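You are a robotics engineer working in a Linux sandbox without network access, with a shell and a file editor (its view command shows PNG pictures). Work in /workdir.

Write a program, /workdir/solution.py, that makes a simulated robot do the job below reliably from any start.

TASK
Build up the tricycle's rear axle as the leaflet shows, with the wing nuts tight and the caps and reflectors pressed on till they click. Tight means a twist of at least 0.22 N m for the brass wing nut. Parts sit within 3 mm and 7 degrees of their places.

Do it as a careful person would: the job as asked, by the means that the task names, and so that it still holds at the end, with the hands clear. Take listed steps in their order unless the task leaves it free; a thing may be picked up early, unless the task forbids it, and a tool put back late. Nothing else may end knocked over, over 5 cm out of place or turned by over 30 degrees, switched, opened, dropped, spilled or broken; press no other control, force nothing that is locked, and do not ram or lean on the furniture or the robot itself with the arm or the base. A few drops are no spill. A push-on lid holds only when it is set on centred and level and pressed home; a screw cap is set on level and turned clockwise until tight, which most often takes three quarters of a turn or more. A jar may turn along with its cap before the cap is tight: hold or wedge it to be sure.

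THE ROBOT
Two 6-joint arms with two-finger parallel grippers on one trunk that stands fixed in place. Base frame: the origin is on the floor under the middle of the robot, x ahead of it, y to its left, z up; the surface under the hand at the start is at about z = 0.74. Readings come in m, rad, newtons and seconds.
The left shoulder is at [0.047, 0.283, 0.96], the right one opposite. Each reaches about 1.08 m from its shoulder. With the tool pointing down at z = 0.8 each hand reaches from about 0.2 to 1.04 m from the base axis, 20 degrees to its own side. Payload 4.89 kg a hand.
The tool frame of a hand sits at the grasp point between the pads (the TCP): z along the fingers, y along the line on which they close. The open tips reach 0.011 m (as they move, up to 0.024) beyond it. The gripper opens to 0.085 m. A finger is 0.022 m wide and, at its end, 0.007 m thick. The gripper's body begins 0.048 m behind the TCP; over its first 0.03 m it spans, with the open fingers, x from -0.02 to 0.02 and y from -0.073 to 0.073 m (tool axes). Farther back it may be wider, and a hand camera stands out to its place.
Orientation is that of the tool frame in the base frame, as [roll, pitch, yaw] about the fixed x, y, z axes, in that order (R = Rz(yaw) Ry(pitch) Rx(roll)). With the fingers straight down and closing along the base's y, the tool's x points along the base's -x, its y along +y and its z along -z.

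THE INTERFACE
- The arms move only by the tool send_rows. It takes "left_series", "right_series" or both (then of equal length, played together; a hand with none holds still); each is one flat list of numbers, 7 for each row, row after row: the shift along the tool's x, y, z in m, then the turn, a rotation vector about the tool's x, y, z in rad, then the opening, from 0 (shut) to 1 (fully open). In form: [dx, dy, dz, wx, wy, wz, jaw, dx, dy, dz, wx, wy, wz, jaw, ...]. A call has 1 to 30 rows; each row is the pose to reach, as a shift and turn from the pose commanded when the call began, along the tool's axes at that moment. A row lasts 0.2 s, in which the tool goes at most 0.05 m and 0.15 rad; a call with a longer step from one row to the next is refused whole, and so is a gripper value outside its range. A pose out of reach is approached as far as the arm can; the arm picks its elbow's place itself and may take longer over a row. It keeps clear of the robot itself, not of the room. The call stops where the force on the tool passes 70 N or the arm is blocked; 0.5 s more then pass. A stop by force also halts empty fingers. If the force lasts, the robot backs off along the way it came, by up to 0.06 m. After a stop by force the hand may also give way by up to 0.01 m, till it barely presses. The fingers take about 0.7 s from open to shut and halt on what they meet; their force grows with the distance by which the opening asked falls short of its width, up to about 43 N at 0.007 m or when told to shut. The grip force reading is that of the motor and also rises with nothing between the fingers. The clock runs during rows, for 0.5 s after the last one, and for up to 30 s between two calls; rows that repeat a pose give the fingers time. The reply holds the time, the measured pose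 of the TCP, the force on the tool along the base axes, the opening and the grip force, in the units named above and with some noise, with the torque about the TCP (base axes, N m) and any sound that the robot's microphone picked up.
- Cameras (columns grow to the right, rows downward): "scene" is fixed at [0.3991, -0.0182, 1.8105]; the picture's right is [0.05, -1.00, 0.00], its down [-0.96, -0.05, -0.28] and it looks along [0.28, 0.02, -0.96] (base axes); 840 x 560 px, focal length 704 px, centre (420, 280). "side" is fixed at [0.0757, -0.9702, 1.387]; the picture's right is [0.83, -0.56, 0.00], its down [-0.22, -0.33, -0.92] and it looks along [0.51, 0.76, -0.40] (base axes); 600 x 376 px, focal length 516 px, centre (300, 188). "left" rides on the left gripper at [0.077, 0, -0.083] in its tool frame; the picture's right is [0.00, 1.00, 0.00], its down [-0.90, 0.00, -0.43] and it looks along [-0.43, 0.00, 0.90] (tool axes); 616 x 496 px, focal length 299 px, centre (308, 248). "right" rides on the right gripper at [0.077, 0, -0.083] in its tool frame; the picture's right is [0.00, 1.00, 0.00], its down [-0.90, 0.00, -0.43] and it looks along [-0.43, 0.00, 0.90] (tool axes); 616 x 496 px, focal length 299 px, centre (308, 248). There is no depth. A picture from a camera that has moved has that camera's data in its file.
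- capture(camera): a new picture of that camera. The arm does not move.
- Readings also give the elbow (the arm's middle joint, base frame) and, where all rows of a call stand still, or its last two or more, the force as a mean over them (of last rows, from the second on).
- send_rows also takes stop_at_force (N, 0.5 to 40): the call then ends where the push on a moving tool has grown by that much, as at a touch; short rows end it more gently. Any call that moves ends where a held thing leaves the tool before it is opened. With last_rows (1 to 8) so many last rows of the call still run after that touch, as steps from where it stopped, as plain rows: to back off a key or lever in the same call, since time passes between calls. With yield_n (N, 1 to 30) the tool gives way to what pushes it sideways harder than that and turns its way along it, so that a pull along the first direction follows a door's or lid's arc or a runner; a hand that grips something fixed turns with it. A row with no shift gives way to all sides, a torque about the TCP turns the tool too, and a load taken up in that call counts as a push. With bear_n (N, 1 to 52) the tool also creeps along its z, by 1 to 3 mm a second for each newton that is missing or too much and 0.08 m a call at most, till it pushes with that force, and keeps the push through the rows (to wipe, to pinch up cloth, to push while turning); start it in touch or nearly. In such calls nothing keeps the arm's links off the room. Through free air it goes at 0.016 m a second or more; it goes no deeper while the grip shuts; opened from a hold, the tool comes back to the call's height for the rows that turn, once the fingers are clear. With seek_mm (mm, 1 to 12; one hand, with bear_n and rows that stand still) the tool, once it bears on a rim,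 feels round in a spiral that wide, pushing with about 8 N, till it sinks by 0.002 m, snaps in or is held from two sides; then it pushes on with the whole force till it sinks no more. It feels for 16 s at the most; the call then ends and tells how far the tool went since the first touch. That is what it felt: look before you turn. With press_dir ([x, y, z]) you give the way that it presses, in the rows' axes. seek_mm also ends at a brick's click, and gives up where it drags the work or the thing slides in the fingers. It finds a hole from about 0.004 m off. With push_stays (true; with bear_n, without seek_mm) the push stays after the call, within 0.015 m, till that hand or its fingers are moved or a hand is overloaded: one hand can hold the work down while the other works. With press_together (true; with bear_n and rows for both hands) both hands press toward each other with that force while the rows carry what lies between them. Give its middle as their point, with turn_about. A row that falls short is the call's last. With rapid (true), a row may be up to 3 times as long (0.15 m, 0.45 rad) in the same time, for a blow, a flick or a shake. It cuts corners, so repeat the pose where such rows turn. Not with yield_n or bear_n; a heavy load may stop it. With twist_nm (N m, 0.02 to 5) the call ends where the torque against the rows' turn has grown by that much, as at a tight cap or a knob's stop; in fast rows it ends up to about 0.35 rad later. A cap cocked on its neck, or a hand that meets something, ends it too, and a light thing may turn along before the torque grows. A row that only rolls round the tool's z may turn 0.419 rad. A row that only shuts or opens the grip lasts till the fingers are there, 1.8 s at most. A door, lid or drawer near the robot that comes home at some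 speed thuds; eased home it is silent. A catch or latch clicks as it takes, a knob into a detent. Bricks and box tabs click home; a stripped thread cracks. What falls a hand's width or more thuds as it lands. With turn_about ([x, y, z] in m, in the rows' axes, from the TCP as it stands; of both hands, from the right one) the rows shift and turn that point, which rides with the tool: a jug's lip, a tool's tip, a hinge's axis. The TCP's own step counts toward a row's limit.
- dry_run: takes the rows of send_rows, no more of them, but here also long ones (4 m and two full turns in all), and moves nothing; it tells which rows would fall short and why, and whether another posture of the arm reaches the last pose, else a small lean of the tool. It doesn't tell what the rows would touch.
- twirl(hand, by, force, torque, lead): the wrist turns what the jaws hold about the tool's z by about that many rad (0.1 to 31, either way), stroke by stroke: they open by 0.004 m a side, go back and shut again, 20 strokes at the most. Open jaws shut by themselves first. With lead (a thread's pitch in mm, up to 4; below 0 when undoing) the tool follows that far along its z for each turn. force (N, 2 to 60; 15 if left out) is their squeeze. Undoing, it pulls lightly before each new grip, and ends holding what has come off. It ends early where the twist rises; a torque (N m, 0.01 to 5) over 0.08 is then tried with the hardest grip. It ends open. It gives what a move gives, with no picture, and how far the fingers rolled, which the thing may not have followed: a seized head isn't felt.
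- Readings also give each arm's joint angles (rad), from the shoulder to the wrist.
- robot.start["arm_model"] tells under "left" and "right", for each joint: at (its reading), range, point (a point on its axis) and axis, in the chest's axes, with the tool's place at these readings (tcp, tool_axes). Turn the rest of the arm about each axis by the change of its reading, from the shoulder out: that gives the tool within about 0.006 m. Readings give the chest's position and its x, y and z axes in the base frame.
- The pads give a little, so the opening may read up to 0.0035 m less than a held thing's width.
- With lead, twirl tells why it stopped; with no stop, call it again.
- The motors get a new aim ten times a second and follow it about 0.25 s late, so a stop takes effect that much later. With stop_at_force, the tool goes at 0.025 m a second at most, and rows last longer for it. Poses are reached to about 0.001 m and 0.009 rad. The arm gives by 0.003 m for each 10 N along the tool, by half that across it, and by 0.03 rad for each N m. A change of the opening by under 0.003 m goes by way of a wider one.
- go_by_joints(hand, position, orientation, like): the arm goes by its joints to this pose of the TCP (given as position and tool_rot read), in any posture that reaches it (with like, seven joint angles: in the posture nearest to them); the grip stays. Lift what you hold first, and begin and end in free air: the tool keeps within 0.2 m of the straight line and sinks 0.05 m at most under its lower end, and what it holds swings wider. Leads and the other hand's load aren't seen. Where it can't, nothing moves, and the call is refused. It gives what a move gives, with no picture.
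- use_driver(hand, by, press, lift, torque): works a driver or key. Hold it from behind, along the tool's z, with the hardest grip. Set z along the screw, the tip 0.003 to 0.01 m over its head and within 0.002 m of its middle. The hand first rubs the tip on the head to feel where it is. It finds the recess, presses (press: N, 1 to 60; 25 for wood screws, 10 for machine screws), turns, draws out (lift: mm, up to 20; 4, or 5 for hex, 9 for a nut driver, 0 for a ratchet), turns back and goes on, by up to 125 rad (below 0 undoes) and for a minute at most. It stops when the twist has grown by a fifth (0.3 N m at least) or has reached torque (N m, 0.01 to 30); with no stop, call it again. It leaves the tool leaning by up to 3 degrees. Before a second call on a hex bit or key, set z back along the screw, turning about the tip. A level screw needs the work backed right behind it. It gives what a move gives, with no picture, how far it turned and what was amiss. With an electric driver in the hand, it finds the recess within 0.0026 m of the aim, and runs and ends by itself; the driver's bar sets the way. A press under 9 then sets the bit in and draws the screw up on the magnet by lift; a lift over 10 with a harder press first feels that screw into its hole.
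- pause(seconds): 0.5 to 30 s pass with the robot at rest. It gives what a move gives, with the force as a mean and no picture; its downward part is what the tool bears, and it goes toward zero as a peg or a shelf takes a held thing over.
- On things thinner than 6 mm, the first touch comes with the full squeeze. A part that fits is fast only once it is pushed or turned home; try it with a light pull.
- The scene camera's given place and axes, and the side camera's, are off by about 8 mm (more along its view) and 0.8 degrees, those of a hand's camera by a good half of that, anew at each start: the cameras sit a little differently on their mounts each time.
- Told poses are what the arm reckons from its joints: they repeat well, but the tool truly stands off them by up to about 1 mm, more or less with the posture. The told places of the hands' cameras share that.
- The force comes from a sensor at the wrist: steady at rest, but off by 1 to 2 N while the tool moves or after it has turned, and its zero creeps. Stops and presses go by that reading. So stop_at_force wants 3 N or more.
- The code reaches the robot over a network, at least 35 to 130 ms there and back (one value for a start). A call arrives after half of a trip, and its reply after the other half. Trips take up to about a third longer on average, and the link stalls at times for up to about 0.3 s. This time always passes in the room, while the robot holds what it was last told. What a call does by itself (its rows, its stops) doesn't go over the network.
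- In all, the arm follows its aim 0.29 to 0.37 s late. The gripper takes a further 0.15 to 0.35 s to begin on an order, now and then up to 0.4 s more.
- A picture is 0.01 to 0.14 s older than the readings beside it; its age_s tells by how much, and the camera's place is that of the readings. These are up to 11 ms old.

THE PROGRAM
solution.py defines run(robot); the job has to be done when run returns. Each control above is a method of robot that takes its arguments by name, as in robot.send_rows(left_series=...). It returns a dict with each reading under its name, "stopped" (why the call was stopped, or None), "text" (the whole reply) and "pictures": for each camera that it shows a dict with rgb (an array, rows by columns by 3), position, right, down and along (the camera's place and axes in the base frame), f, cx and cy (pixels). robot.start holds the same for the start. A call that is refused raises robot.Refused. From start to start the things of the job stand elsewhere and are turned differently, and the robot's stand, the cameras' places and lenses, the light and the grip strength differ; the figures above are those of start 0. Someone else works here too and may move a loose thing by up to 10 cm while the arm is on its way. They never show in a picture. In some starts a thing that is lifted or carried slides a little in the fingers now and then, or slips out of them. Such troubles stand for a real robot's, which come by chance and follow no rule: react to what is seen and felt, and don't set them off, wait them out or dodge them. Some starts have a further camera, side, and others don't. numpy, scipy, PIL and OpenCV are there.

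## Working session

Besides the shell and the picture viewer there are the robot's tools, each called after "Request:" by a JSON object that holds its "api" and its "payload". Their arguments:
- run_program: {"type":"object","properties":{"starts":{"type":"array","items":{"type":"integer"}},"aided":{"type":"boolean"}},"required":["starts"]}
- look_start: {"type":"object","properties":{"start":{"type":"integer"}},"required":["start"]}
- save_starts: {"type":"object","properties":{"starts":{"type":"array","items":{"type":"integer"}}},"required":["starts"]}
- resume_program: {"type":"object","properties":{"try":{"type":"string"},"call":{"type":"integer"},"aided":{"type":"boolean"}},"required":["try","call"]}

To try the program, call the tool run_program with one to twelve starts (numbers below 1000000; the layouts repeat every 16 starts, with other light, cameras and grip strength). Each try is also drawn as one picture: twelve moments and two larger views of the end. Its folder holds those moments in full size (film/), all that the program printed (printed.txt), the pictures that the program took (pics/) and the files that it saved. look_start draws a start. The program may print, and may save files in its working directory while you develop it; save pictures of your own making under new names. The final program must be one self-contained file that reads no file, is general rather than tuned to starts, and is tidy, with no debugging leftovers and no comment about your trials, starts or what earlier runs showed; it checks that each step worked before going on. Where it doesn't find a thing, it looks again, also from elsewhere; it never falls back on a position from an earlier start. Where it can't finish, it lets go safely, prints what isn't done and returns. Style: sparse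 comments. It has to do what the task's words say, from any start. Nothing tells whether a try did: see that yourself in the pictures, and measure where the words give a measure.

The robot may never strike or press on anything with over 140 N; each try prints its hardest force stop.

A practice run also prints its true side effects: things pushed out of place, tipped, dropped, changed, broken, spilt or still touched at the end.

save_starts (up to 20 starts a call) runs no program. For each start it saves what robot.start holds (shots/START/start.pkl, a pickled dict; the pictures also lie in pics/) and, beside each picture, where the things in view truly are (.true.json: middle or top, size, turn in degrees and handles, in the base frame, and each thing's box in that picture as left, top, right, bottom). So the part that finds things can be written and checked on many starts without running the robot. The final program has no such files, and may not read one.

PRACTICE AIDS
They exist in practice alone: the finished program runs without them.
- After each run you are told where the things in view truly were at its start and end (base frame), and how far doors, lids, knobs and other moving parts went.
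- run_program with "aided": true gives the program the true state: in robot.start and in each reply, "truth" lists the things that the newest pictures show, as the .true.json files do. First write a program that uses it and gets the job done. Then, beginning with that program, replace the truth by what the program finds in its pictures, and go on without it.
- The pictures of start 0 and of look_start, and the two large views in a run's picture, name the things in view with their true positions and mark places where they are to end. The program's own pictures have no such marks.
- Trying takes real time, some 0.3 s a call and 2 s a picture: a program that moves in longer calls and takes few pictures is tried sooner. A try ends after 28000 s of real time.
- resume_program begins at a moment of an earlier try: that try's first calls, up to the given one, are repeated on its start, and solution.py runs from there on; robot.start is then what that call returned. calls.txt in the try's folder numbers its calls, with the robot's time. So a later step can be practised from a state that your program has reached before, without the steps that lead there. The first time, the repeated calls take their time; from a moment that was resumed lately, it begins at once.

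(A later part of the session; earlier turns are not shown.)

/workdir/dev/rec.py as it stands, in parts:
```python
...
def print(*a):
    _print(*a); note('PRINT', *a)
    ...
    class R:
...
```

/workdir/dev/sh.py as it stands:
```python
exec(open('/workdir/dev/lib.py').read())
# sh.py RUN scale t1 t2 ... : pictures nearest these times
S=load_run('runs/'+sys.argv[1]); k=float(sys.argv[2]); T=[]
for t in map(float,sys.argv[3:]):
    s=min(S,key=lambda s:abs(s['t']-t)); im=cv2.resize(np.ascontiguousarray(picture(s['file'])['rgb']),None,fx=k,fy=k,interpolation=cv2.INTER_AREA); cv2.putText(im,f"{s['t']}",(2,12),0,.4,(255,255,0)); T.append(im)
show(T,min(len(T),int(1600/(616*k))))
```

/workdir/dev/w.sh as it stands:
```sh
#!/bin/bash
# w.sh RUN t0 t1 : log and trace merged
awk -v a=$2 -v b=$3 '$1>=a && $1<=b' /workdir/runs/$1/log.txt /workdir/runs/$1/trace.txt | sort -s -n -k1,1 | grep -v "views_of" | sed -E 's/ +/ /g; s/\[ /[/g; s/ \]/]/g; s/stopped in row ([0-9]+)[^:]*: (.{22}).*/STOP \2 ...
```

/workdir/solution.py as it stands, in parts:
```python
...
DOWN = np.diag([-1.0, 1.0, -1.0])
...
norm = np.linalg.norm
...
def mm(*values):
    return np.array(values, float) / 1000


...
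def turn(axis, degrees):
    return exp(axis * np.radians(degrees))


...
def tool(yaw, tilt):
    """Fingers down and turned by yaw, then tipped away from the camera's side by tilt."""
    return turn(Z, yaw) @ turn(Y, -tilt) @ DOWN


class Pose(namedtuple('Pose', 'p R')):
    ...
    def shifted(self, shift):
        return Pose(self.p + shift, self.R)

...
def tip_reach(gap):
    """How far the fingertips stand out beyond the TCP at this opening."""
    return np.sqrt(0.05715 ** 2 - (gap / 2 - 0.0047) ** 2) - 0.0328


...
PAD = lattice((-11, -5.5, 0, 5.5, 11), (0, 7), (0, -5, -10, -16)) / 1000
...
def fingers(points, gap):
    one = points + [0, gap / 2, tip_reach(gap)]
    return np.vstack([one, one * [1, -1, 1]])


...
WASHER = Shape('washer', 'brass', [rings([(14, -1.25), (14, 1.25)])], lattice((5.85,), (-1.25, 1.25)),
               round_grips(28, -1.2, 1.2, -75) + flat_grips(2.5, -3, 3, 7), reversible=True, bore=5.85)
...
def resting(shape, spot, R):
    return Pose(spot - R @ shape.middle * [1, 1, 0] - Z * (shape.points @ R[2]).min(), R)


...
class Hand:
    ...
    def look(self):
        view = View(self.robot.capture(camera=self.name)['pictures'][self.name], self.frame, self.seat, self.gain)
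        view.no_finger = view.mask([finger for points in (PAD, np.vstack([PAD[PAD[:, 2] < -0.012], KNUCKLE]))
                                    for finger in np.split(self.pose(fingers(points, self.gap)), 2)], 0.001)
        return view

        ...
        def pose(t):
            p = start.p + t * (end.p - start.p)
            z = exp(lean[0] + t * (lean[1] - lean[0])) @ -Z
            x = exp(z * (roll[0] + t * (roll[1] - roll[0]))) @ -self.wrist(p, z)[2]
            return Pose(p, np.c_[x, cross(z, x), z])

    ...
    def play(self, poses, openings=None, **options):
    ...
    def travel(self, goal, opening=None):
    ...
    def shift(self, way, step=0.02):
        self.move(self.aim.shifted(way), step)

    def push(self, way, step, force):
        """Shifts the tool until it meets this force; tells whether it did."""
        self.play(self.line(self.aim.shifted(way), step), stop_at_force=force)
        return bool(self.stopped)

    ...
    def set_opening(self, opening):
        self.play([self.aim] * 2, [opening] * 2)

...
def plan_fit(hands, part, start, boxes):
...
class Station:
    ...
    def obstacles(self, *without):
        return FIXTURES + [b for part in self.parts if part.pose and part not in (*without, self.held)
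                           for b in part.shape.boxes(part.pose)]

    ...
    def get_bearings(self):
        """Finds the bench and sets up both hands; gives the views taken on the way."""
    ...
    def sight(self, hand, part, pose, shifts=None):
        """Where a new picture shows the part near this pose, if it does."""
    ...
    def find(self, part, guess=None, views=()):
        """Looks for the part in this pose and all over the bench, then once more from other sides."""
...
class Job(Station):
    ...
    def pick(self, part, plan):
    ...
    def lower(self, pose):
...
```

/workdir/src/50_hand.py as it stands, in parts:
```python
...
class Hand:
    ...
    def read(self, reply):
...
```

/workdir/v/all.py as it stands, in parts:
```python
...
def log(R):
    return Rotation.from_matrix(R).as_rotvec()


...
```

Request:
{"api": "run_program", "payload": {"starts": [192,193,194,195,196,197,206,203], "aided": true}}

```text
start 192: the program ran to its end; ended at 862 s after 394 calls; force stops 0; side effects: reflector on the floor; picture: runs/029_start192/film.png
truly, at the start (base frame, m): axle spacer middle [0.643, 0.08, 0.757], turned 0.0 degrees; axle washer middle [0.643, 0.13, 0.763], turned 0.0 degrees; axle washer middle [0.643, 0.17, 0.763], turned 0.0 degrees; repainted wheel middle [0.85, 0.39, 0.82], turned 0.0 degrees; linch pin middle [0.7, -0.235, 0.772], turned -90.0 degrees; axle spacer middle [0.643, 0.0, 0.757], turned 0.0 degrees; axle washer middle [0.643, -0.05, 0.763], turned 0.0 degrees; axle washer middle [0.643, -0.09, 0.763], turned 0.0 degrees; repainted wheel middle [0.85, -0.31, 0.82], turned 0.0 degrees; linch pin middle [0.7, -0.335, 0.772], turned -90.0 degrees; rubber tread middle [0.66, 0.365, 0.764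], turned -90.0 degrees; axle cap middle [0.643, 0.219, 0.762], turned 0.0 degrees; tail reflector middle [0.642, -0.23, 0.761], turned -90.0 degrees; brass wing nut middle [0.821, -0.148, 0.751], turned 147.0 degrees; axle cap middle [0.643, -0.14, 0.762], turned 0.0 degrees; tail reflector middle [0.642, -0.34, 0.761], turned -90.0 degrees
truly, at the end (base frame, m): axle spacer middle [0.643, 0.08, 0.757], turned 0.0 degrees; axle washer middle [0.643, 0.13, 0.763], turned 0.0 degrees; axle washer middle [0.643, 0.17, 0.763], turned 0.0 degrees; repainted wheel middle [0.85, 0.39, 0.82], turned 0.0 degrees; linch pin middle [0.7, -0.235, 0.772], turned -90.0 degrees; axle spacer middle [0.643, 0.0, 0.757], turned 0.0 degrees; axle washer middle [0.643, -0.05, 0.763], turned 0.0 degrees; axle washer middle [0.643, -0.09, 0.763], turned 0.0 degrees; repainted wheel middle [0.85, -0.31, 0.82], turned 0.0 degrees; linch pin middle [0.7, -0.335, 0.772], turned -90.0 degrees; rubber tread middle [0.797, 0.04, 0.861], turned -90.0 degrees; axle cap middle [0.643, 0.216, 0.762], turned 6.0 degrees; tail reflector middle [0.735, 0.088, 0.842], turned -90.0 degrees; brass wing nut middle [0.878, -0.114, 0.751], turned 78.0 degrees; axle cap middle [0.643, -0.14, 0.762], turned 0.0 degrees; tail reflector middle [-1.378, 0.194, 0.013], turned 176.0 degrees
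tread: the part has slipped in the left hand
left wing nut: the part has slipped in the right hand
FAILED left wing nut the left wing nut lies where the fingers cannot get at it
right reflector: the part has slipped in the right hand
FAILED right reflector the right reflector is nowhere to be seen
left reflector: the part has slipped in the right hand
left reflector: the part has slipped in the right hand
The rear axle is built up.

start 193: the program ran to its end; ended at 797 s after 358 calls; force stops 0; side effects: none; picture: runs/029_start193/film.png
truly, at the start (base frame, m): axle spacer middle [0.643, 0.03, 0.757], turned 0.0 degrees; axle washer middle [0.643, 0.08, 0.763], turned 0.0 degrees; axle washer middle [0.643, 0.12, 0.763], turned 0.0 degrees; repainted wheel middle [0.85, 0.34, 0.82], turned 0.0 degrees; linch pin middle [0.7, -0.285, 0.772], turned -90.0 degrees; axle spacer middle [0.643, -0.05, 0.757], turned 0.0 degrees; axle washer middle [0.643, -0.1, 0.763], turned 0.0 degrees; axle washer middle [0.643, -0.14, 0.763], turned 0.0 degrees; repainted wheel middle [0.85, -0.36, 0.82], turned 0.0 degrees; linch pin middle [0.7, -0.385, 0.772], turned -90.0 degrees; rubber tread middle [0.66, 0.315, 0.764], turned -90.0 degrees; axle cap middle [0.643, 0.17, 0.762], turned 0.0 degrees; tail reflector middle [0.642, -0.28, 0.761], turned -90.0 degrees; brass wing nut middle [0.819, -0.165, 0.751], turned -175.0 degrees; axle cap middle [0.643, -0.19, 0.762], turned 0.0 degrees; tail reflector middle [0.642, -0.39, 0.761], turned -90.0 degrees
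truly, at the end (base frame, m): 
right spacer: the part has slipped in the right hand
left washer: the part has slipped in the left hand
FAILED left washer the left washer lies where the fingers cannot get at it
right wheel: the part has slipped in the right hand
right washer: the part has slipped in the right hand
right linch pin: the part has slipped in the right hand
right cap: the part has slipped in the right hand
The rear axle is built up.

start 194: the program ran to its end; ended at 1166 s after 519 calls; force stops 0; side effects: none; picture: runs/029_start194/film.png
truly, at the start (base frame, m): axle spacer middle [0.643, 0.08, 0.757], turned 0.0 degrees; axle washer middle [0.643, 0.13, 0.763], turned 0.0 degrees; axle washer middle [0.643, 0.17, 0.763], turned 0.0 degrees; repainted wheel middle [0.85, 0.39, 0.82], turned 0.0 degrees; linch pin middle [0.7, -0.235, 0.772], turned -90.0 degrees; axle spacer middle [0.643, 0.0, 0.757], turned 0.0 degrees; axle washer middle [0.643, -0.05, 0.763], turned 0.0 degrees; axle washer middle [0.643, -0.09, 0.763], turned 0.0 degrees; repainted wheel middle [0.85, -0.31, 0.82], turned 0.0 degrees; linch pin middle [0.7, -0.335, 0.772], turned -90.0 degrees; rubber tread middle [0.66, 0.365, 0.764], turned -90.0 degrees; axle cap middle [0.643, 0.219, 0.762], turned 0.0 degrees; tail reflector middle [0.642, -0.23, 0.761], turned -90.0 degrees; brass wing nut middle [0.978, -0.221, 0.751], turned 31.0 degrees; axle cap middle [0.643, -0.14, 0.762], turned 0.0 degrees; tail reflector middle [0.642, -0.34, 0.761], turned -90.0 degrees
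truly, at the end (base frame, m): axle spacer middle [0.797, 0.137, 0.84], turned -180.0 degrees; axle washer middle [0.797, 0.15, 0.84], turned 0.0 degrees; axle washer middle [0.797, 0.19, 0.84], turned 0.0 degrees; repainted wheel middle [0.797, 0.17, 0.84], turned 0.0 degrees; linch pin middle [0.796, 0.198, 0.846], turned -51.0 degrees; axle spacer middle [0.797, -0.057, 0.84], turned 0.0 degrees; axle washer middle [0.797, -0.071, 0.84], turned 0.0 degrees; axle washer middle [0.797, -0.111, 0.84], turned 0.0 degrees; repainted wheel middle [0.797, -0.091, 0.84], turned 0.0 degrees; linch pin middle [0.796, -0.118, 0.846], turned -90.0 degrees; rubber tread middle [0.66, 0.365, 0.764], turned -90.0 degrees; axle cap middle [1.082, 0.397, 0.753], turned 10.0 degrees; tail reflector middle [0.642, -0.23, 0.761], turned -90.0 degrees; brass wing nut middle [0.978, -0.221, 0.751], turned 31.0 degrees; axle cap middle [0.797, -0.133, 0.84], turned 0.0 degrees; tail reflector middle [0.642, -0.34, 0.761], turned -90.0 degrees
left spacer: the part has slipped in the left hand
right washer: the part has slipped in the right hand
right washer: it is not where it was
right washer: the fingers have missed it
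right washer: the part has slipped in the right hand
right washer: the part has slipped in the right hand
left wheel: the part has slipped in the left hand
left wheel: it is not where it was
left washer: the part has slipped in the left hand
left linch pin: the part has slipped in the left hand
left cap: the part has slipped in the left hand
FAILED left cap the left cap is nowhere to be seen
The rear axle is built up.

start 195: the program ran to its end; ended at 1254 s after 582 calls; force stops 0; side effects: reflector on the floor; picture: runs/029_start195/film.png
truly, at the start (base frame, m): axle spacer middle [0.743, 0.18, 0.757], turned 0.0 degrees; axle washer middle [0.743, 0.23, 0.763], turned 0.0 degrees; axle washer middle [0.743, 0.27, 0.763], turned 0.0 degrees; repainted wheel middle [0.95, 0.49, 0.82], turned 0.0 degrees; linch pin middle [0.8, -0.135, 0.772], turned -90.0 degrees; axle spacer middle [0.743, 0.1, 0.757], turned 0.0 degrees; axle washer middle [0.743, 0.05, 0.763], turned 0.0 degrees; axle washer middle [0.743, 0.01, 0.763], turned 0.0 degrees; repainted wheel middle [0.95, -0.21, 0.82], turned 0.0 degrees; linch pin middle [0.8, -0.235, 0.772], turned -90.0 degrees; rubber tread middle [0.76, 0.465, 0.764], turned -90.0 degrees; axle cap middle [0.743, 0.32, 0.762], turned 0.0 degrees; tail reflector middle [0.742, -0.13, 0.761], turned -90.0 degrees; brass wing nut middle [0.819, -0.004, 0.751], turned -106.0 degrees; axle cap middle [0.743, -0.04, 0.762], turned 0.0 degrees; tail reflector middle [0.742, -0.24, 0.761], turned -90.0 degrees
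truly, at the end (base frame, m): axle spacer middle [0.743, 0.18, 0.757], turned 0.0 degrees; axle washer middle [0.743, 0.23, 0.763], turned 0.0 degrees; axle washer middle [0.743, 0.27, 0.763], turned 0.0 degrees; repainted wheel middle [0.95, 0.49, 0.82], turned 0.0 degrees; linch pin middle [0.8, -0.135, 0.772], turned -90.0 degrees; axle spacer middle [0.743, 0.1, 0.757], turned 0.0 degrees; axle washer middle [0.743, 0.05, 0.763], turned 0.0 degrees; axle washer middle [0.743, 0.01, 0.763], turned 0.0 degrees; repainted wheel middle [0.95, -0.21, 0.82], turned 0.0 degrees; linch pin middle [0.8, -0.235, 0.772], turned -90.0 degrees; rubber tread middle [0.897, 0.141, 0.861], turned -90.0 degrees; axle cap middle [0.743, 0.32, 0.762], turned 0.0 degrees; tail reflector middle [0.835, 0.188, 0.842], turned 90.0 degrees; brass wing nut middle [0.897, 0.082, 0.875], turned 117.0 degrees; axle cap middle [0.743, -0.039, 0.762], turned 0.0 degrees; tail reflector middle [-2.686, 0.209, 0.013], turned 3.0 degrees
right wing nut: the part has slipped in the right hand
tread: the part has slipped in the left hand
tread: the part has slipped in the left hand
right reflector: the part has slipped in the right hand
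FAILED right reflector the right reflector is nowhere to be seen
left reflector: the part has slipped in the left hand
The rear axle is built up.

start 196: the program ran to its end; ended at 866 s after 387 calls; force stops 0; side effects: none; picture: runs/029_start196/film.png
truly, at the start (base frame, m): axle spacer middle [0.693, 0.18, 0.757], turned 0.0 degrees; axle washer middle [0.693, 0.23, 0.763], turned 0.0 degrees; axle washer middle [0.693, 0.27, 0.763], turned 0.0 degrees; repainted wheel middle [0.9, 0.49, 0.82], turned 0.0 degrees; linch pin middle [0.75, -0.135, 0.772], turned -90.0 degrees; axle spacer middle [0.693, 0.1, 0.757], turned 0.0 degrees; axle washer middle [0.693, 0.05, 0.763], turned 0.0 degrees; axle washer middle [0.693, 0.01, 0.763], turned 0.0 degrees; repainted wheel middle [0.9, -0.21, 0.82], turned 0.0 degrees; linch pin middle [0.75, -0.235, 0.772], turned -90.0 degrees; rubber tread middle [0.71, 0.465, 0.764], turned -90.0 degrees; axle cap middle [0.693, 0.319, 0.762], turned 0.0 degrees; tail reflector middle [0.692, -0.13, 0.761], turned -90.0 degrees; brass wing nut middle [0.636, -0.164, 0.747], turned 103.0 degrees; axle cap middle [0.693, -0.04, 0.762], turned 0.0 degrees; tail reflector middle [0.692, -0.24, 0.761], turned -90.0 degrees
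truly, at the end (base frame, m): axle spacer middle [0.693, 0.18, 0.757], turned 0.0 degrees; axle washer middle [0.693, 0.23, 0.763], turned 0.0 degrees; axle washer middle [0.693, 0.27, 0.763], turned 0.0 degrees; repainted wheel middle [0.9, 0.49, 0.82], turned 0.0 degrees; linch pin middle [0.75, -0.135, 0.772], turned -90.0 degrees; axle spacer middle [0.693, 0.1, 0.757], turned 0.0 degrees; axle washer middle [0.693, 0.05, 0.763], turned 0.0 degrees; axle washer middle [0.693, 0.01, 0.763], turned 0.0 degrees; repainted wheel middle [0.9, -0.21, 0.82], turned 0.0 degrees; linch pin middle [0.75, -0.235, 0.772], turned -90.0 degrees; rubber tread middle [0.848, 0.14, 0.861], turned -90.0 degrees; axle cap middle [0.693, 0.319, 0.762], turned 0.0 degrees; tail reflector middle [0.785, 0.188, 0.842], turned -90.0 degrees; brass wing nut middle [0.847, 0.082, 0.875], turned -178.0 degrees; axle cap middle [0.693, -0.04, 0.762], turned 0.0 degrees; tail reflector middle [0.785, 0.092, 0.842], turned 90.0 degrees
tread: the part has slipped in the left hand
left wing nut: the part has slipped in the right hand
left wing nut: it is not where it was
right reflector: the part has slipped in the right hand
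left reflector: the part has slipped in the right hand
left reflector: the part has slipped in the right hand
The rear axle is built up.

start 197: the program ran to its end; ended at 1520 s after 669 calls; force stops 1, the hardest at 70 N; side effects: none; picture: runs/029_start197/film.png
truly, at the start (base frame, m): axle spacer middle [0.643, 0.13, 0.757], turned 0.0 degrees; axle washer middle [0.643, 0.18, 0.763], turned 0.0 degrees; axle washer middle [0.643, 0.22, 0.763], turned 0.0 degrees; repainted wheel middle [0.85, 0.44, 0.82], turned 0.0 degrees; linch pin middle [0.7, -0.185, 0.772], turned -90.0 degrees; axle spacer middle [0.643, 0.05, 0.757], turned 0.0 degrees; axle washer middle [0.643, 0.0, 0.763], turned 0.0 degrees; axle washer middle [0.643, -0.04, 0.763], turned 0.0 degrees; repainted wheel middle [0.85, -0.26, 0.82], turned 0.0 degrees; linch pin middle [0.7, -0.285, 0.772], turned -90.0 degrees; rubber tread middle [0.66, 0.415, 0.764], turned -90.0 degrees; axle cap middle [0.643, 0.269, 0.762], turned 0.0 degrees; tail reflector middle [0.642, -0.18, 0.761], turned -90.0 degrees; brass wing nut middle [0.854, -0.119, 0.751], turned -112.0 degrees; axle cap middle [0.643, -0.09, 0.762], turned 0.0 degrees; tail reflector middle [0.642, -0.29, 0.761], turned -90.0 degrees
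truly, at the end (base frame, m): axle spacer middle [0.797, 0.187, 0.84], turned 0.0 degrees; axle washer middle [0.797, 0.2, 0.84], turned 0.0 degrees; axle washer middle [0.797, 0.24, 0.84], turned 0.0 degrees; repainted wheel middle [0.797, 0.22, 0.84], turned 0.0 degrees; linch pin middle [0.796, 0.247, 0.846], turned -90.0 degrees; axle spacer middle [0.797, -0.007, 0.84], turned -180.0 degrees; axle washer middle [0.797, -0.021, 0.84], turned 0.0 degrees; axle washer middle [0.797, -0.061, 0.84], turned 0.0 degrees; repainted wheel middle [0.797, -0.041, 0.84], turned -180.0 degrees; linch pin middle [0.796, -0.068, 0.846], turned -60.0 degrees; rubber tread middle [0.66, 0.415, 0.764], turned -90.0 degrees; axle cap middle [0.797, 0.263, 0.84], turned 0.0 degrees; tail reflector middle [0.642, -0.18, 0.761], turned -90.0 degrees; brass wing nut middle [0.836, -0.149, 0.748], turned 35.0 degrees; axle cap middle [0.797, -0.083, 0.84], turned 0.0 degrees; tail reflector middle [0.642, -0.29, 0.761], turned -90.0 degrees
right spacer: the part has slipped in the right hand
left washer: the part has slipped in the left hand
right wheel: the part has slipped in the right hand
right washer: the part has slipped in the right hand
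right washer: the part has slipped in the right hand
right washer: the part has slipped in the right hand
right washer: the fingers have missed it
right washer: the fingers have missed it
right washer: the fingers have missed it
right washer: the part has slipped in the left hand
right washer: the fingers have missed it
right washer: the fingers have missed it
right linch pin: the part has slipped in the right hand
right cap: the part has slipped in the right hand
The rear axle is built up.

start 206: the program ran to its end; ended at 1323 s after 609 calls; force stops 2, the hardest at 101 N; side effects: none; picture: runs/029_start206/film.png
truly, at the start (base frame, m): axle spacer middle [0.693, 0.13, 0.757], turned 0.0 degrees; axle washer middle [0.693, 0.18, 0.763], turned 0.0 degrees; axle washer middle [0.693, 0.22, 0.763], turned 0.0 degrees; repainted wheel middle [0.9, 0.44, 0.82], turned 0.0 degrees; linch pin middle [0.75, -0.185, 0.772], turned -90.0 degrees; axle spacer middle [0.693, 0.05, 0.757], turned 0.0 degrees; axle washer middle [0.693, 0.0, 0.763], turned 0.0 degrees; axle washer middle [0.693, -0.04, 0.763], turned 0.0 degrees; repainted wheel middle [0.9, -0.26, 0.82], turned 0.0 degrees; linch pin middle [0.75, -0.285, 0.772], turned -90.0 degrees; rubber tread middle [0.71, 0.415, 0.764], turned -90.0 degrees; axle cap middle [0.693, 0.269, 0.762], turned 0.0 degrees; tail reflector middle [0.692, -0.18, 0.761], turned -90.0 degrees; brass wing nut middle [0.787, -0.108, 0.751], turned -7.0 degrees; axle cap middle [0.693, -0.09, 0.762], turned 0.0 degrees; tail reflector middle [0.692, -0.29, 0.761], turned -90.0 degrees
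truly, at the end (base frame, m): axle spacer middle [0.847, 0.187, 0.84], turned 0.0 degrees; axle washer middle [0.847, 0.2, 0.84], turned 0.0 degrees; axle washer middle [0.847, 0.24, 0.84], turned 0.0 degrees; repainted wheel middle [0.847, 0.22, 0.84], turned 0.0 degrees; linch pin middle [0.848, 0.248, 0.846], turned 30.0 degrees; axle spacer middle [0.847, -0.007, 0.84], turned -180.0 degrees; axle washer middle [0.847, -0.021, 0.84], turned 0.0 degrees; axle washer middle [0.847, -0.061, 0.84], turned 0.0 degrees; repainted wheel middle [0.847, -0.041, 0.84], turned 0.0 degrees; linch pin middle [0.846, -0.068, 0.846], turned -90.0 degrees; rubber tread middle [0.71, 0.415, 0.764], turned -90.0 degrees; axle cap middle [0.847, 0.263, 0.84], turned -180.0 degrees; tail reflector middle [0.692, -0.18, 0.761], turned -90.0 degrees; brass wing nut middle [0.787, -0.109, 0.751], turned -5.0 degrees; axle cap middle [0.847, -0.083, 0.84], turned 0.0 degrees; tail reflector middle [0.692, -0.29, 0.761], turned -90.0 degrees
right spacer: the part has slipped in the right hand
left spacer: the part has slipped in the left hand
left spacer: the part has slipped in the left hand
left spacer: the part has slipped in the right hand
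left spacer: it does not slide home
right washer: the part has slipped in the right hand
right washer: the part has slipped in the right hand
right washer: the right hand was stopped: stopped in row 6 (right hand): the force on the tool passed its limit at 77 N (the readings are from after the stop); the commanded pose is now the measured one
left wheel: the part has slipped in the left hand
left wheel: it is not where it was
left washer: the part has slipped in the left hand
left linch pin: the part has slipped in the left hand
left cap: the part has slipped in the left hand
left cap: the part has slipped in the left hand
The rear axle is built up.

start 203: the program ran to its end; ended at 893 s after 381 calls; force stops 0; side effects: none; picture: runs/029_start203/film.png
truly, at the start (base frame, m): axle spacer middle [0.643, 0.13, 0.757], turned 0.0 degrees; axle washer middle [0.643, 0.18, 0.763], turned 0.0 degrees; axle washer middle [0.643, 0.22, 0.763], turned 0.0 degrees; repainted wheel middle [0.85, 0.44, 0.82], turned 0.0 degrees; linch pin middle [0.7, -0.185, 0.772], turned -90.0 degrees; axle spacer middle [0.643, 0.05, 0.757], turned 0.0 degrees; axle washer middle [0.643, 0.0, 0.763], turned 0.0 degrees; axle washer middle [0.643, -0.04, 0.763], turned 0.0 degrees; repainted wheel middle [0.85, -0.26, 0.82], turned 0.0 degrees; linch pin middle [0.7, -0.285, 0.772], turned -90.0 degrees; rubber tread middle [0.66, 0.415, 0.764], turned -90.0 degrees; axle cap middle [0.643, 0.269, 0.762], turned 0.0 degrees; tail reflector middle [0.642, -0.18, 0.761], turned -90.0 degrees; brass wing nut middle [0.818, -0.335, 0.751], turned -60.0 degrees; axle cap middle [0.643, -0.09, 0.762], turned 0.0 degrees; tail reflector middle [0.642, -0.29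, 0.761], turned -90.0 degrees
truly, at the end (base frame, m): axle spacer middle [0.643, 0.13, 0.757], turned 0.0 degrees; axle washer middle [0.643, 0.18, 0.763], turned 0.0 degrees; axle washer middle [0.643, 0.22, 0.763], turned 0.0 degrees; repainted wheel middle [0.85, 0.44, 0.82], turned 0.0 degrees; linch pin middle [0.7, -0.185, 0.772], turned -90.0 degrees; axle spacer middle [0.643, 0.05, 0.757], turned 0.0 degrees; axle washer middle [0.643, 0.0, 0.763], turned 0.0 degrees; axle washer middle [0.643, -0.04, 0.763], turned 0.0 degrees; repainted wheel middle [0.85, -0.26, 0.82], turned 0.0 degrees; linch pin middle [0.7, -0.285, 0.772], turned -90.0 degrees; rubber tread middle [0.797, 0.09, 0.861], turned -90.0 degrees; axle cap middle [0.643, 0.269, 0.762], turned 0.0 degrees; tail reflector middle [0.735, 0.138, 0.842], turned 90.0 degrees; brass wing nut middle [0.797, 0.032, 0.875], turned 17.0 degrees; axle cap middle [0.643, -0.09, 0.762], turned 0.0 degrees; tail reflector middle [0.735, 0.042, 0.842], turned 90.0 degrees
tread: the part has slipped in the left hand
tread: the part has slipped in the left hand
right wing nut: the part has slipped in the right hand
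right reflector: the part has slipped in the right hand
right reflector: the part has slipped in the right hand
right reflector: it is not where it was
left reflector: the part has slipped in the right hand
The rear axle is built up.
```

```bash
cd /workdir; grep -h "passed its limit" runs/029_start{197,206}/trace.txt | cut -c1-200; grep -h DROP runs/029_start{192,195,196,203}/log.txt | grep -i refl; grep -h -A1 DROP runs/029_start193/log.txt | grep -A1 "left washer"; grep -B2 FAILED runs/029_start19{2,3}/log.txt | cut -c1-160
```

```text
 673.5 right travel<views_of [  35.1 -239.7   45.5] F[0.4 0.2 2.3] T[-13.   3.  -3.] gap 32.5  stopped in row 2 (right hand): the force on the tool passed its limit at 70 N (the readings are from afte
 580.3 right travel<lower [  17.7 -190.9  101.5] F[ 4.2 -3.8 -3.3] T[12. -9. -4.] gap 27.3  stopped in row 6 (right hand): the force on the tool passed its limit at 77 N (the readings are from after t
 585.8 right travel<lower [  25.  -176.2  120.2] F[ 4.8 -3.2  0.9] T[  0. -24.  -8.] gap 27.3  stopped in row 19 (right hand): the force on the tool passed its limit at 101 N (the readings are from af
 348.5 DROP right reflector [-146.  -287.9   82.8]
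 648.4 DROP left reflector [-119.2  -64.8  101.5]
 723.7 DROP left reflector [-98.  -95.  134.2]
 632.2 DROP right reflector [-146.8 -287.    82.6]
 935.0 DROP left reflector [-133.4 -120.6   92.6]
 594.7 DROP right reflector [-134.1 -232.5   90.8]
 663.3 DROP left reflector [-127.9 -101.3   95.6]
 743.9 DROP left reflector [ -92.3 -190.1  140.1]
 583.6 DROP right reflector [-133.5 -232.5   90.7]
 631.2 DROP right reflector [-105.4 -117.9  108.2]
 804.1 DROP left reflector [-144.5 -176.5   83.2]
 249.1 DROP left washer [-79.7 145.5 140. ]
 252.0 PRINT left washer: the part has slipped in the left hand
--
runs/029_start192/log.txt- 176.1 inspect left wing nut [  20.8 -187.7   11.2] [  78.5 -153.6   -0.1] 0 0.8353 0.8459
runs/029_start192/log.txt- 186.4 inspect left wing nut [  78.5 -153.6   11.1] [  78.9 -153.7   -0.3] 0 0.8455 0.8416
runs/029_start192/log.txt: 186.4 PRINT FAILED left wing nut the left wing nut lies where the fingers cannot get at it
--
runs/029_start192/log.txt- 584.1 spot 0.17 [  52. -648.   12.]
runs/029_start192/log.txt- 596.7 inspect right reflector [  52. -648.   12.] [  44.5 -658.2  -11.7] 78.6 0.6145 0.2761
runs/029_start192/log.txt: 631.2 PRINT FAILED right reflector the right reflector is nowhere to be seen
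--
runs/029_start193/log.txt- 276.7 push left washer left [ 55.4 105.2  53.7] 36 [-15.  26.   0.] 0
runs/029_start193/log.txt- 312.4 inspect left washer [ 47.7 129.   14. ] [ 66.1 119.5   1.1] 0 0.8631 0.8169
runs/029_start193/log.txt: 312.4 PRINT FAILED left washer the left washer lies where the fingers cannot get at it
```

```bash
cd /workdir && dev/w.sh 029_start206 545 592; echo; dev/w.sh 029_start197 625 680
```

```text
 545.3 right move<let_go [-42.6 -145.3 214.9] F[-0.1 0.1 0.3] gap 36.7 
 552.6 inspect right washer [45.6 -185.3 1.2] [18.1 -170.8 0.8] 0 0.8406 0.8315
 552.6 plan right washer 9.4 right w28 off [-10. 0. 23.3] tilt 30>30 turn 0 to [-157. -90. 14.2]
 567.6 sight right washer [-0.1 -0.2 0.] 0.88
 567.6 right travel<pick [12.6 -190.6 56.7] F[-2.6 0.3 0.] gap 36.7 
 568.9 right move<pick [14.1 -187.3 50.5] F[-2.2 0.3 0.3] gap 36.7 
 571.5 right push<pick [17.7 -174. 26.1] F[-0.1 0.7 0.3] gap 36.7 
 573.6 right push<pick [18. -174.1 25.1] F[0. -0.3 0.] gap 36.7 STOP F 
 574.7 right move<shift [17.3 -175. 26.] F[0. -0.1 -0.6] gap 36.7 
 576.4 gripped [0. -1.1 -0.5] 0.0273 [0. -0.2 -0.4]
 576.4 right set_opening<pick [17.3 -175. 26.] F[0. -0.2 -0.4] gap 27.3 
 578.5 right push<pick [17.1 -175. 55.9] F[0.3 -0.5 -0.6] gap 27.3 
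 580.3 PRINT right washer: the right hand was stopped: STOP F 
 580.3 right travel<lower [17.7 -190.9 101.5] F[4.2 -3.8 -3.3] gap 27.3 STOP F 
 581.4 right set_opening<put_back [17.6 -190.9 101.5] F[4.8 -3.9 -3.3] gap 27.3 
 585.8 right travel<lower [25. -176.2 120.2] F[4.8 -3.2 0.9] gap 27.3 STOP F 
 587.5 right set_opening<let_go [24.5 -175.3 120.6] F[2.6 0.7 2.3] gap 38.0 heard: thud 
 589.2 right move<let_go [19.3 -193.5 149.9] F[-0.3 -0.3 -0.3] gap 37.6 

 627.1 inspect right washer [48. -224. 12.] [39.6 -216.1 8.2] 17.08 0.6351 0.4319
 631.9 inspect right washer [48. -224. 12.] [42.5 -215.2 6.3] 0 0.6073 0.4325
 635.8 inspect right washer [48. -224. 12.] [43.1 -215.2 6.1] 0 0.5979 0.4389
 639.9 spot 0.59 [60. -148. 12.]
 647.4 inspect right washer [60. -148. 12.] [67.9 -147.7 13.9] 90 0.8377 0.8091
 647.4 push right washer right [66.7 -157.4 52.3] 54 [-18.1 -67.6 0.] 0
 656.3 right travel<drag_out [54.1 -182.9 73.] F[-0.6 0. -0.5] gap 0.0 
 657.5 right set_opening<drag_out [54.2 -182.8 73.1] F[-0.7 -0.2 -0.5] gap 0.0 
 661.8 right push<drag_out [66.7 -156.8 52.5] F[0.5 -0.5 -0.5] gap 0.0 
 668.5 right press<drag_out [49.2 -224.7 23.2] F[1.2 2.5 4.4] gap 0.0 
 669.5 right press<drag_out [48.7 -225. 23.2] F[1.3 1.7 3.2] gap 0.0 
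 670.6 right set_opening<drag_out [48.7 -225. 23.2] F[1.4 1.5 2.6] gap 0.0 
 672.3 right move<shift [37.3 -239.9 39.] F[10.2 22.9 -9.2] gap 0.0 
```

```bash
cd /workdir && grep -E "washer|gripped|lowered" runs/029_start197/log.txt | awk '$1>540 && $1<1130' | sed -E 's/ +/ /g; s/\[ /[/g; s/right washer/W/; s/the part has //' | cut -c1-125
```

```text
 540.6 sight left washer [0. 0. -0.3] 0.83
 551.1 sight left washer [-0.1 0.3 0. ] 0.87
 551.1 plan W 0.6 right w28 off [-0. 0. 19.1] tilt 15>15 turn 0 to [-3. -151.3 100. ]
 559.5 sight W [0.2 -0.7 0. ] 0.81
 564.3 gripped [0.2 -0.1 0.1] 0.0272 [0.1 0.3 -0.7]
 569.9 DROP W [-71.8 -168.7 190.7]
 572.7 PRINT W: slipped in the right hand
 587.1 inspect W [-157. -130. 22.5] [-161.6 -130.3 21.4] 90 0.02642 0.3058
 596.9 inspect W [16. -216. 12.] [45.6 -210.6 3.5] 0 0.6789 0.5131
 606.2 inspect W [16. -216. 12.] [45.2 -211.7 4.2] 0 0.6384 0.436
 612.1 inspect W [16. -216. 12.] [42.4 -216.4 6. ] 0 0.624 0.4401
 627.1 inspect W [48. -224. 12.] [39.6 -216.1 8.2] 17.08 0.6351 0.4319
 631.9 inspect W [48. -224. 12.] [42.5 -215.2 6.3] 0 0.6073 0.4325
 635.8 inspect W [48. -224. 12.] [43.1 -215.2 6.1] 0 0.5979 0.4389
 647.4 inspect W [60. -148. 12.] [67.9 -147.7 13.9] 90 0.8377 0.8091
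 647.4 push W right [66.7 -157.4 52.3] 54 [-18.1 -67.6 0. ] 0
 687.2 inspect W [49.9 -215.3 14. ] [44.5 -233.8 -0.6] 107.7 0.6952 0.6011
 703.9 inspect W [24. -244. 12.] [34.6 -246.4 12.3] 0 0.5275 0.3917
 706.9 inspect W [24. -244. 12.] [35.5 -240.3 7.6] 0 0.3962 0.373
 717.8 inspect W [64. -172. 12.] [68.2 -162.8 0.7] 0 0.8307 0.884
 717.8 push W right [58.1 -167.8 25.9] 48 [-29. -7.8 0. ] 0
 757.9 inspect W [39.1 -171. 1.3] [39.2 -171. 1.2] 0 0.837 0.8511
 757.9 plan W 12.3 right w28 off [-10. 0. 23.3] tilt 45>45 turn 15 to [-157. -130. 14.2]
 770.6 sight W [0.2 -0.1 0. ] 0.87
 779.2 gripped [0.1 -0. -0.7] 0.0277 [-0.5 -1.9 5. ]
 784.5 PRINT W: slipped in the right hand
 799.4 inspect W [39.2 -171. 1.3] [35.5 -162. 13.4] 90 0.007193 0.2572
 811.5 inspect W [20. -244. 12.] [35.8 -240.8 6.9] 0 0.4127 0.4943
 821.8 inspect W [20. -244. 12.] [35.5 -240.6 7. ] 0 0.3992 0.362
 833.7 inspect W [-76. -160. 12.] [-82.3 -147.2 0.7] 0 0.8674 0.8597
 833.7 push W right [-86.6 -149.5 29.5] 36 [-18.1 67.6 0. ] 0
 872.0 inspect W [-100.5 -79.5 1.3] [-99. -81. 0.9] 0 0.8733 0.8418
 872.0 plan W 9.3 right w28 off [10. 0. 23.3] tilt 15>15 turn 0 to [-157. -130. 14.2]
 887.4 sight W [-0.5 -0. 0. ] 0.8
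 896.1 gripped [0.3 0.4 -1.2] 0.0277 [-0. -0.3 4.4]
 897.3 PRINT W: slipped in the right hand
 915.8 inspect W [-100. -81. 4.6] [-98.5 -79.9 0.6] 0 0.8711 0.8481
 915.8 plan W 9.3 right w28 off [10. 0. 23.3] tilt 15>15 turn 0 to [-157. -130. 14.2]
 931.0 sight W [-0.5 -0. 0. ] 0.81
 940.3 gripped [0.3 0.9 0.8] 0 [-0.1 0.7 3.7]
 944.2 PRINT W: the fingers have missed it
 955.6 inspect W [-98.5 -79.9 1.2] [-97.6 -78.8 0.5] 0 0.9026 0.8642
 955.6 plan W 9.4 right w28 off [-10. 0. 23.3] tilt 30>30 turn 0 to [-157. -130. 14.2]
 965.1 sight W [0.1 -0.1 0. ] 0.81
 975.0 gripped [-0.6 -0.3 1.2] 0 [0.4 -1. 3.6]
 979.1 PRINT W: the fingers have missed it
 989.5 inspect W [-97.6 -78.8 1.3] [-95.8 -76.9 1. ] 0 0.8895 0.8626
 989.5 plan W 9.8 right w28 off [10. 0. 23.3] tilt 30>30 turn 0 to [-157. -130. 14.2]
 998.8 sight W [-0.6 -0.1 0. ] 0.75
1007.2 gripped [-0.6 0.3 0.8] 0 [-1.8 -0.2 7.4]
1011.5 PRINT W: the fingers have missed it
1025.5 inspect W [-95.8 -76.9 1.2] [-94.4 -76.5 0.8] 0 0.8663 0.8253
1025.5 plan W 10.2 left w28 off [10. 0. 23.3] tilt 15>15 turn 0 to [-157. -130. 14.2]
1040.5 sight W [-0.2 0.2 0. ] 0.8
1049.1 gripped [-0.4 -0.1 -0.4] 0.0277 [-0. 0.4 5.4]
1050.4 PRINT W: slipped in the left hand
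1070.0 inspect W [-94.8 -76.4 6.3] [-93.7 -83. 0.8] 0 0.8831 0.86
1070.0 plan W 10.3 left w28 off [10. 0. 23.3] tilt 15>15 turn 0 to [-157. -130. 14.2]
1084.1 sight W [-0.1 0.1 0. ] 0.8
1093.6 gripped [0. -0. 1.8] 0 [1.5 -1.2 4.7]
1097.4 PRINT W: the fingers have missed it
1110.7 inspect W [-93.7 -83. 1.3] [-92.8 -78.4 1. ] 0 0.8384 0.8268
1110.7 plan W 10.3 right w28 off [-10. 0. 23.3] tilt 45>45 turn 0 to [-157. -130. 14.2]
1127.8 sight W [0. -0.3 0. ] 0.86
```

```bash
cd /workdir && cat > dev/gs.py <<'EOF'
import glob,re,sys,collections
# outcomes of non-nominal grips: gs.py name [runs]
C=collections.defaultdict(list)
for d in sorted(glob.glob('/workdir/runs/0*')):
    if int(d[14:17])<int(sys.argv[2]): continue
    try: L=open(d+'/log.txt').read().split('\n')
    except: continue
    I=[i for i,l in enumerate(L) if l[7:11]=='plan']+[len(L)]
    for a,b in zip(I,I[1:]):
        m=re.search(r'plan (.*?) ([\d.]+) (\w+) w(\d+) off \[(.*?)\] tilt (\d+)>(\d+) turn (\d+) to \[(.*)\]',L[a])
        if not m or sys.argv[1] not in m[1] or float(m[2])<float(sys.argv[3]): continue
        T='\n'.join(L[a:b]); p=re.search('PRINT.*?: (.*)',T)
        if 'DROP' in T or (p and 'where it was' in p[1]): continue
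        off=[abs(round(float(x))) for x in m[5].split()]
        C[f"w{m[4]} off{off[0]},{off[2]} tilt{m[6]}>{m[7]}"].append('ok' if not p else {'slip':'S','miss':'M'}.get(next(iter(re.findall('slip|miss',p[1])),''),p[1][-12:].replace(' ','_')))
for k in sorted(C): print(k,' '.join(C[k]))
EOF
python dev/gs.py washer 19 2.5
```

```text
w28 off0,23 tilt0>0 S M S ok ok M ok ok
w28 off10,23 tilt15>15 ok ok S ok S M S M
w28 off10,23 tilt30>30 M M ok e_measured_o
w28 off10,23 tilt45>45 S M
w28 off8,20 tilt60>30 ok ok ok ok ok ok ok ok ok
w28 off8,21 tilt2>15 ok
w28 off8,21 tilt39>30 ok
w28 off8,21 tilt40>30 ok
```

```bash
cd /workdir && cat > dev/x1.py <<'EOF'

import os
_start = int(os.getcwd().split('start')[1])
def _exp(self):
    self.get_bearings()
    for p in self.parts[13:15]: p.pose = Pose(mm(0, 2000, 0), DOWN)
    part = self.parts[2]; plan = plan_fit(self.hands, part, part.pose, self.obstacles(part)); h = plan.hand
    self.pick(part, plan)
    end = Pose(mm(-70, 250, 16), turn(X, 45) @ plan.start.R if (turn(X, 45) @ (plan.start @ plan.grip).z)[2] < -.7 else turn(X, -45) @ plan.start.R)
    self.lower(end); self.find(part, resting(WASHER, mm(-70, 250, 0), np.eye(3)))
    V = [(t, o, m) for m in MODES for t, o in ((0, 0), (15, 8), (30, 9), (45, 10))]
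    for tilt, off, mode in V:
        c = part.pose.p * [1, 1, 0]; R = tool(0, tilt)
        tips = fingers(PAD, .028) @ R.T
        s = -np.sign(R[2, 0]) if tilt else 0
        p = c - R @ np.array([s * off / 1e3, 0, tip_reach(.028) - .0005]); p[2] = -tips[:, 2].min()
        h.travel(Pose(p + .02 * Z, R), .037); h.push(-.016 * Z, .003, 5)
        m = h.push(-.007 * Z, .0004, 4); z0 = h.pose.p[2] - p[2]; f0 = h.force[2]
        if mode >= 3: h.play([h.aim] * 6, bear_n=mode, press_dir=(-Z @ h.aim.R).tolist())
        elif mode: h.shift(mode / 1e3 * Z)
        z1 = h.pose.p[2] - p[2]; f1 = h.force[2]
        h.set_opening(0); g = h.gap; z2 = h.pose.p[2] - p[2]; f2 = h.force[2]
        h.push(.012 * Z, .003, 15); g1 = h.gap
        h.look(); t = [(t['centre'][2], t['tilt']) for t in self.truth if 'washer' in t['name'] and norm(h.to_bench(np.array(t['centre'])) - c) < .05]
        hz = h.pose.p[2] - p[2]
        h.play([h.aim.shifted(d * Y) for d in (.03, 0, -.03, 0, 0)]); g2 = h.gap
        print(f'tilt {tilt} mode {mode}: touch {m} {z0*1e3:.1f}/{f0:.1f} then {z1*1e3:.1f}/{f1:.1f} shut {z2*1e3:.1f}/{f2:.1f} gaps {g*1e3:.1f} {g1*1e3:.1f} {g2*1e3:.1f} lifted {hz*1e3:.1f}', t)
        h.push(-.0095 * Z, .002, 4); h.set_opening(.04); h.shift(.035 * Z)
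        part.pose = self.sight(h, part, part.pose) or part.pose
Job.run = _exp
MODES = (1, 0, -1, 6, 12)
EOF
cat src/*.py dev/rec.py dev/x1.py > solution.py
```

```text
(no output)
```

Request:
{"api": "run_program", "payload": {"starts": [197], "aided": true}}

```text
start 197: the program ran to its end; ended at 465 s after 276 calls; force stops 0; side effects: none; picture: runs/030_start197/film.png
truly, at the start (base frame, m): axle spacer middle [0.643, 0.13, 0.757], turned 0.0 degrees; axle washer middle [0.643, 0.18, 0.763], turned 0.0 degrees; axle washer middle [0.643, 0.22, 0.763], turned 0.0 degrees; repainted wheel middle [0.85, 0.44, 0.82], turned 0.0 degrees; linch pin middle [0.7, -0.185, 0.772], turned -90.0 degrees; axle spacer middle [0.643, 0.05, 0.757], turned 0.0 degrees; axle washer middle [0.643, 0.0, 0.763], turned 0.0 degrees; axle washer middle [0.643, -0.04, 0.763], turned 0.0 degrees; repainted wheel middle [0.85, -0.26, 0.82], turned 0.0 degrees; linch pin middle [0.7, -0.285, 0.772], turned -90.0 degrees; rubber tread middle [0.66, 0.415, 0.764], turned -90.0 degrees; axle cap middle [0.643, 0.269, 0.762], turned 0.0 degrees; tail reflector middle [0.642, -0.18, 0.761], turned -90.0 degrees; brass wing nut middle [0.854, -0.119, 0.751], turned -112.0 degrees; axle cap middle [0.643, -0.09, 0.762], turned 0.0 degrees; tail reflector middle [0.642, -0.29, 0.761], turned -90.0 degrees
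truly, at the end (base frame, m): axle spacer middle [0.643, 0.13, 0.757], turned 0.0 degrees; axle washer middle [0.73, 0.341, 0.741], turned -75.0 degrees; axle washer middle [0.643, 0.22, 0.763], turned 0.0 degrees; repainted wheel middle [0.85, 0.44, 0.82], turned 0.0 degrees; linch pin middle [0.7, -0.185, 0.772], turned -90.0 degrees; axle spacer middle [0.643, 0.05, 0.757], turned 0.0 degrees; axle washer middle [0.643, 0.0, 0.763], turned 0.0 degrees; axle washer middle [0.643, -0.04, 0.763], turned 0.0 degrees; repainted wheel middle [0.85, -0.26, 0.82], turned 0.0 degrees; linch pin middle [0.7, -0.285, 0.772], turned -90.0 degrees; rubber tread middle [0.66, 0.415, 0.764], turned -90.0 degrees; axle cap middle [0.643, 0.269, 0.762], turned 0.0 degrees; tail reflector middle [0.642, -0.18, 0.761], turned -90.0 degrees; brass wing nut middle [0.854, -0.119, 0.751], turned -112.0 degrees; axle cap middle [0.643, -0.09, 0.762], turned 0.0 degrees; tail reflector middle [0.642, -0.29, 0.761], turned -90.0 degrees
tilt 0 mode 1: touch True -1.0/0.7 then 0.1/-0.5 shut 0.1/-0.8 gaps 26.9 26.9 26.9 lifted 11.7 [(0.753, 0)]
tilt 15 mode 1: touch True -1.2/0.9 then 0.1/0.3 shut 0.2/0.3 gaps 26.9 26.9 26.9 lifted 11.9 [(0.753, 0)]
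tilt 30 mode 1: touch True -1.0/0.0 then 0.1/-0.5 shut 0.1/-0.6 gaps 26.9 26.9 26.9 lifted 11.6 [(0.753, 0)]
tilt 45 mode 1: touch True -0.7/0.6 then -0.1/-0.9 shut -0.0/-0.9 gaps 26.9 26.9 26.9 lifted 12.0 [(0.753, 0)]
tilt 0 mode 0: touch True -0.7/-0.2 then -0.7/-0.2 shut 0.1/2.2 gaps 26.9 26.9 26.9 lifted 10.7 [(0.752, 0)]
tilt 15 mode 0: touch True -0.7/0.5 then -0.7/0.5 shut 0.1/3.2 gaps 26.9 26.9 0.0 lifted 10.8 [(0.752, 1)]
tilt 30 mode 0: touch True -0.8/0.5 then -0.8/0.5 shut 0.1/1.8 gaps 26.9 26.9 26.9 lifted 10.6 [(0.752, 0)]
tilt 45 mode 0: touch True -0.8/1.5 then -0.8/1.5 shut -0.1/2.8 gaps 26.9 26.9 26.9 lifted 11.2 [(0.752, 0)]
tilt 0 mode -1: touch True -0.7/-0.6 then -0.8/1.7 shut 0.2/4.6 gaps 27.2 27.2 27.2 lifted 9.3 [(0.75, 1)]
tilt 15 mode -1: touch True -1.1/0.1 then -1.1/2.5 shut 0.1/3.6 gaps 26.9 26.9 26.9 lifted 9.6 [(0.751, 0)]
tilt 30 mode -1: touch True -0.8/0.3 then -0.8/1.9 shut 0.0/3.6 gaps 26.9 26.9 26.9 lifted 9.7 [(0.751, 0)]
tilt 45 mode -1: touch True -0.7/0.8 then -0.7/2.5 shut -0.0/4.0 gaps 26.9 26.9 26.9 lifted 9.9 [(0.751, 0)]
tilt 0 mode 6: touch True -0.7/1.2 then -0.8/6.7 shut 0.1/7.6 gaps 26.9 26.9 26.9 lifted 8.1 [(0.749, 0)]
tilt 15 mode 6: touch True -1.0/0.6 then -1.1/6.2 shut 0.1/9.1 gaps 26.9 26.9 26.9 lifted 7.8 [(0.749, 0)]
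tilt 30 mode 6: touch True -0.9/0.7 then -1.0/6.4 shut -0.1/9.0 gaps 26.9 26.9 26.9 lifted 8.4 [(0.75, 0)]
tilt 45 mode 6: touch True -0.8/1.3 then -0.9/6.7 shut -0.0/8.1 gaps 26.9 26.9 26.9 lifted 8.6 [(0.75, 0)]
tilt 0 mode 12: touch True -0.9/1.1 then -1.0/12.0 shut -0.0/13.1 gaps 27.2 27.2 27.2 lifted 5.9 [(0.747, 0)]
tilt 15 mode 12: touch True -1.0/0.1 then -1.1/10.5 shut -0.2/13.6 gaps 26.9 26.9 26.9 lifted 5.3 [(0.747, 0)]
tilt 30 mode 12: touch True -0.9/0.6 then -1.0/11.6 shut 0.1/11.9 gaps 26.9 26.9 26.9 lifted 5.3 [(0.747, 0)]
tilt 45 mode 12: touch True -0.6/0.9 then -0.7/12.6 shut -0.2/12.8 gaps 26.9 26.9 26.9 lifted 5.3 [(0.747, 1)]
Not done: right spacer, left spacer, left washer, right washer, right wheel, left wheel, left washer, right washer, right linch pin, left linch pin, left cap, right cap, tread, left wing nut, right wing nut, right reflector, left reflector.
```

```bash
cd /workdir && dev/w.sh 029_start197 886 899 | grep -v sight; dev/w.sh 029_start197 930 944| grep -v sight;  python dev/sh.py 029_start197 0.7 887.4 931 1040.5
```

```text
 887.4 right travel<pick [-104.2 -80.7 59.5] F[-0.4 0.3 0.2] gap 37.5 
 888.7 right move<pick [-103.2 -81.4 53.4] F[-0.2 0.6 0.] gap 37.5 
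 891.4 right push<pick [-95.9 -80.7 26.4] F[-0.7 -0.4 0.3] gap 37.5 
 894.2 right push<pick [-95.9 -80.3 24.1] F[0.3 -0.7 2.2] gap 37.5 
 896.1 gripped [0.3 0.4 -1.2] 0.0277 [-0. -0.3 4.4]
 896.1 right set_opening<pick [-95.6 -80.7 25.2] F[-0. -0.3 4.4] gap 27.7 
 897.3 PRINT right washer: the part has slipped in the right hand
 897.3 right push<pick [-95.9 -80.9 28.4] F[0.6 -0.2 0.2] gap 0.0 STOP the held thing left th
 898.5 right set_opening<put_back [-96. -80.9 28.5] F[-0.4 -0.2 -0.3] gap 0.0 
 931.0 right travel<pick [-103.6 -79.4 60.] F[-0.3 0.2 -0.1] gap 37.2 
 932.2 right move<pick [-102.3 -79.5 53.8] F[-0.2 -0.5 0.2] gap 37.2 
 935.0 right push<pick [-95.5 -79.8 26.6] F[0.5 0.2 0.3] gap 37.2 
 937.5 right push<pick [-95.3 -79.7 24.3] F[-0.5 -0.5 0.4] gap 37.2 STOP F 
 938.6 right move<shift [-95.4 -79.9 25.4] F[-0.3 0. -0.2] gap 37.2 
 940.3 gripped [0.3 0.9 0.8] 0 [-0.1 0.7 3.7]
 940.3 right set_opening<pick [-95. -79.1 27.2] F[-0.1 0.7 3.7] gap 0.0 
 942.5 right set_opening<let_go [-95. -79.1 27.4] F[-0.2 -0.3 0.] gap 36.7 
```

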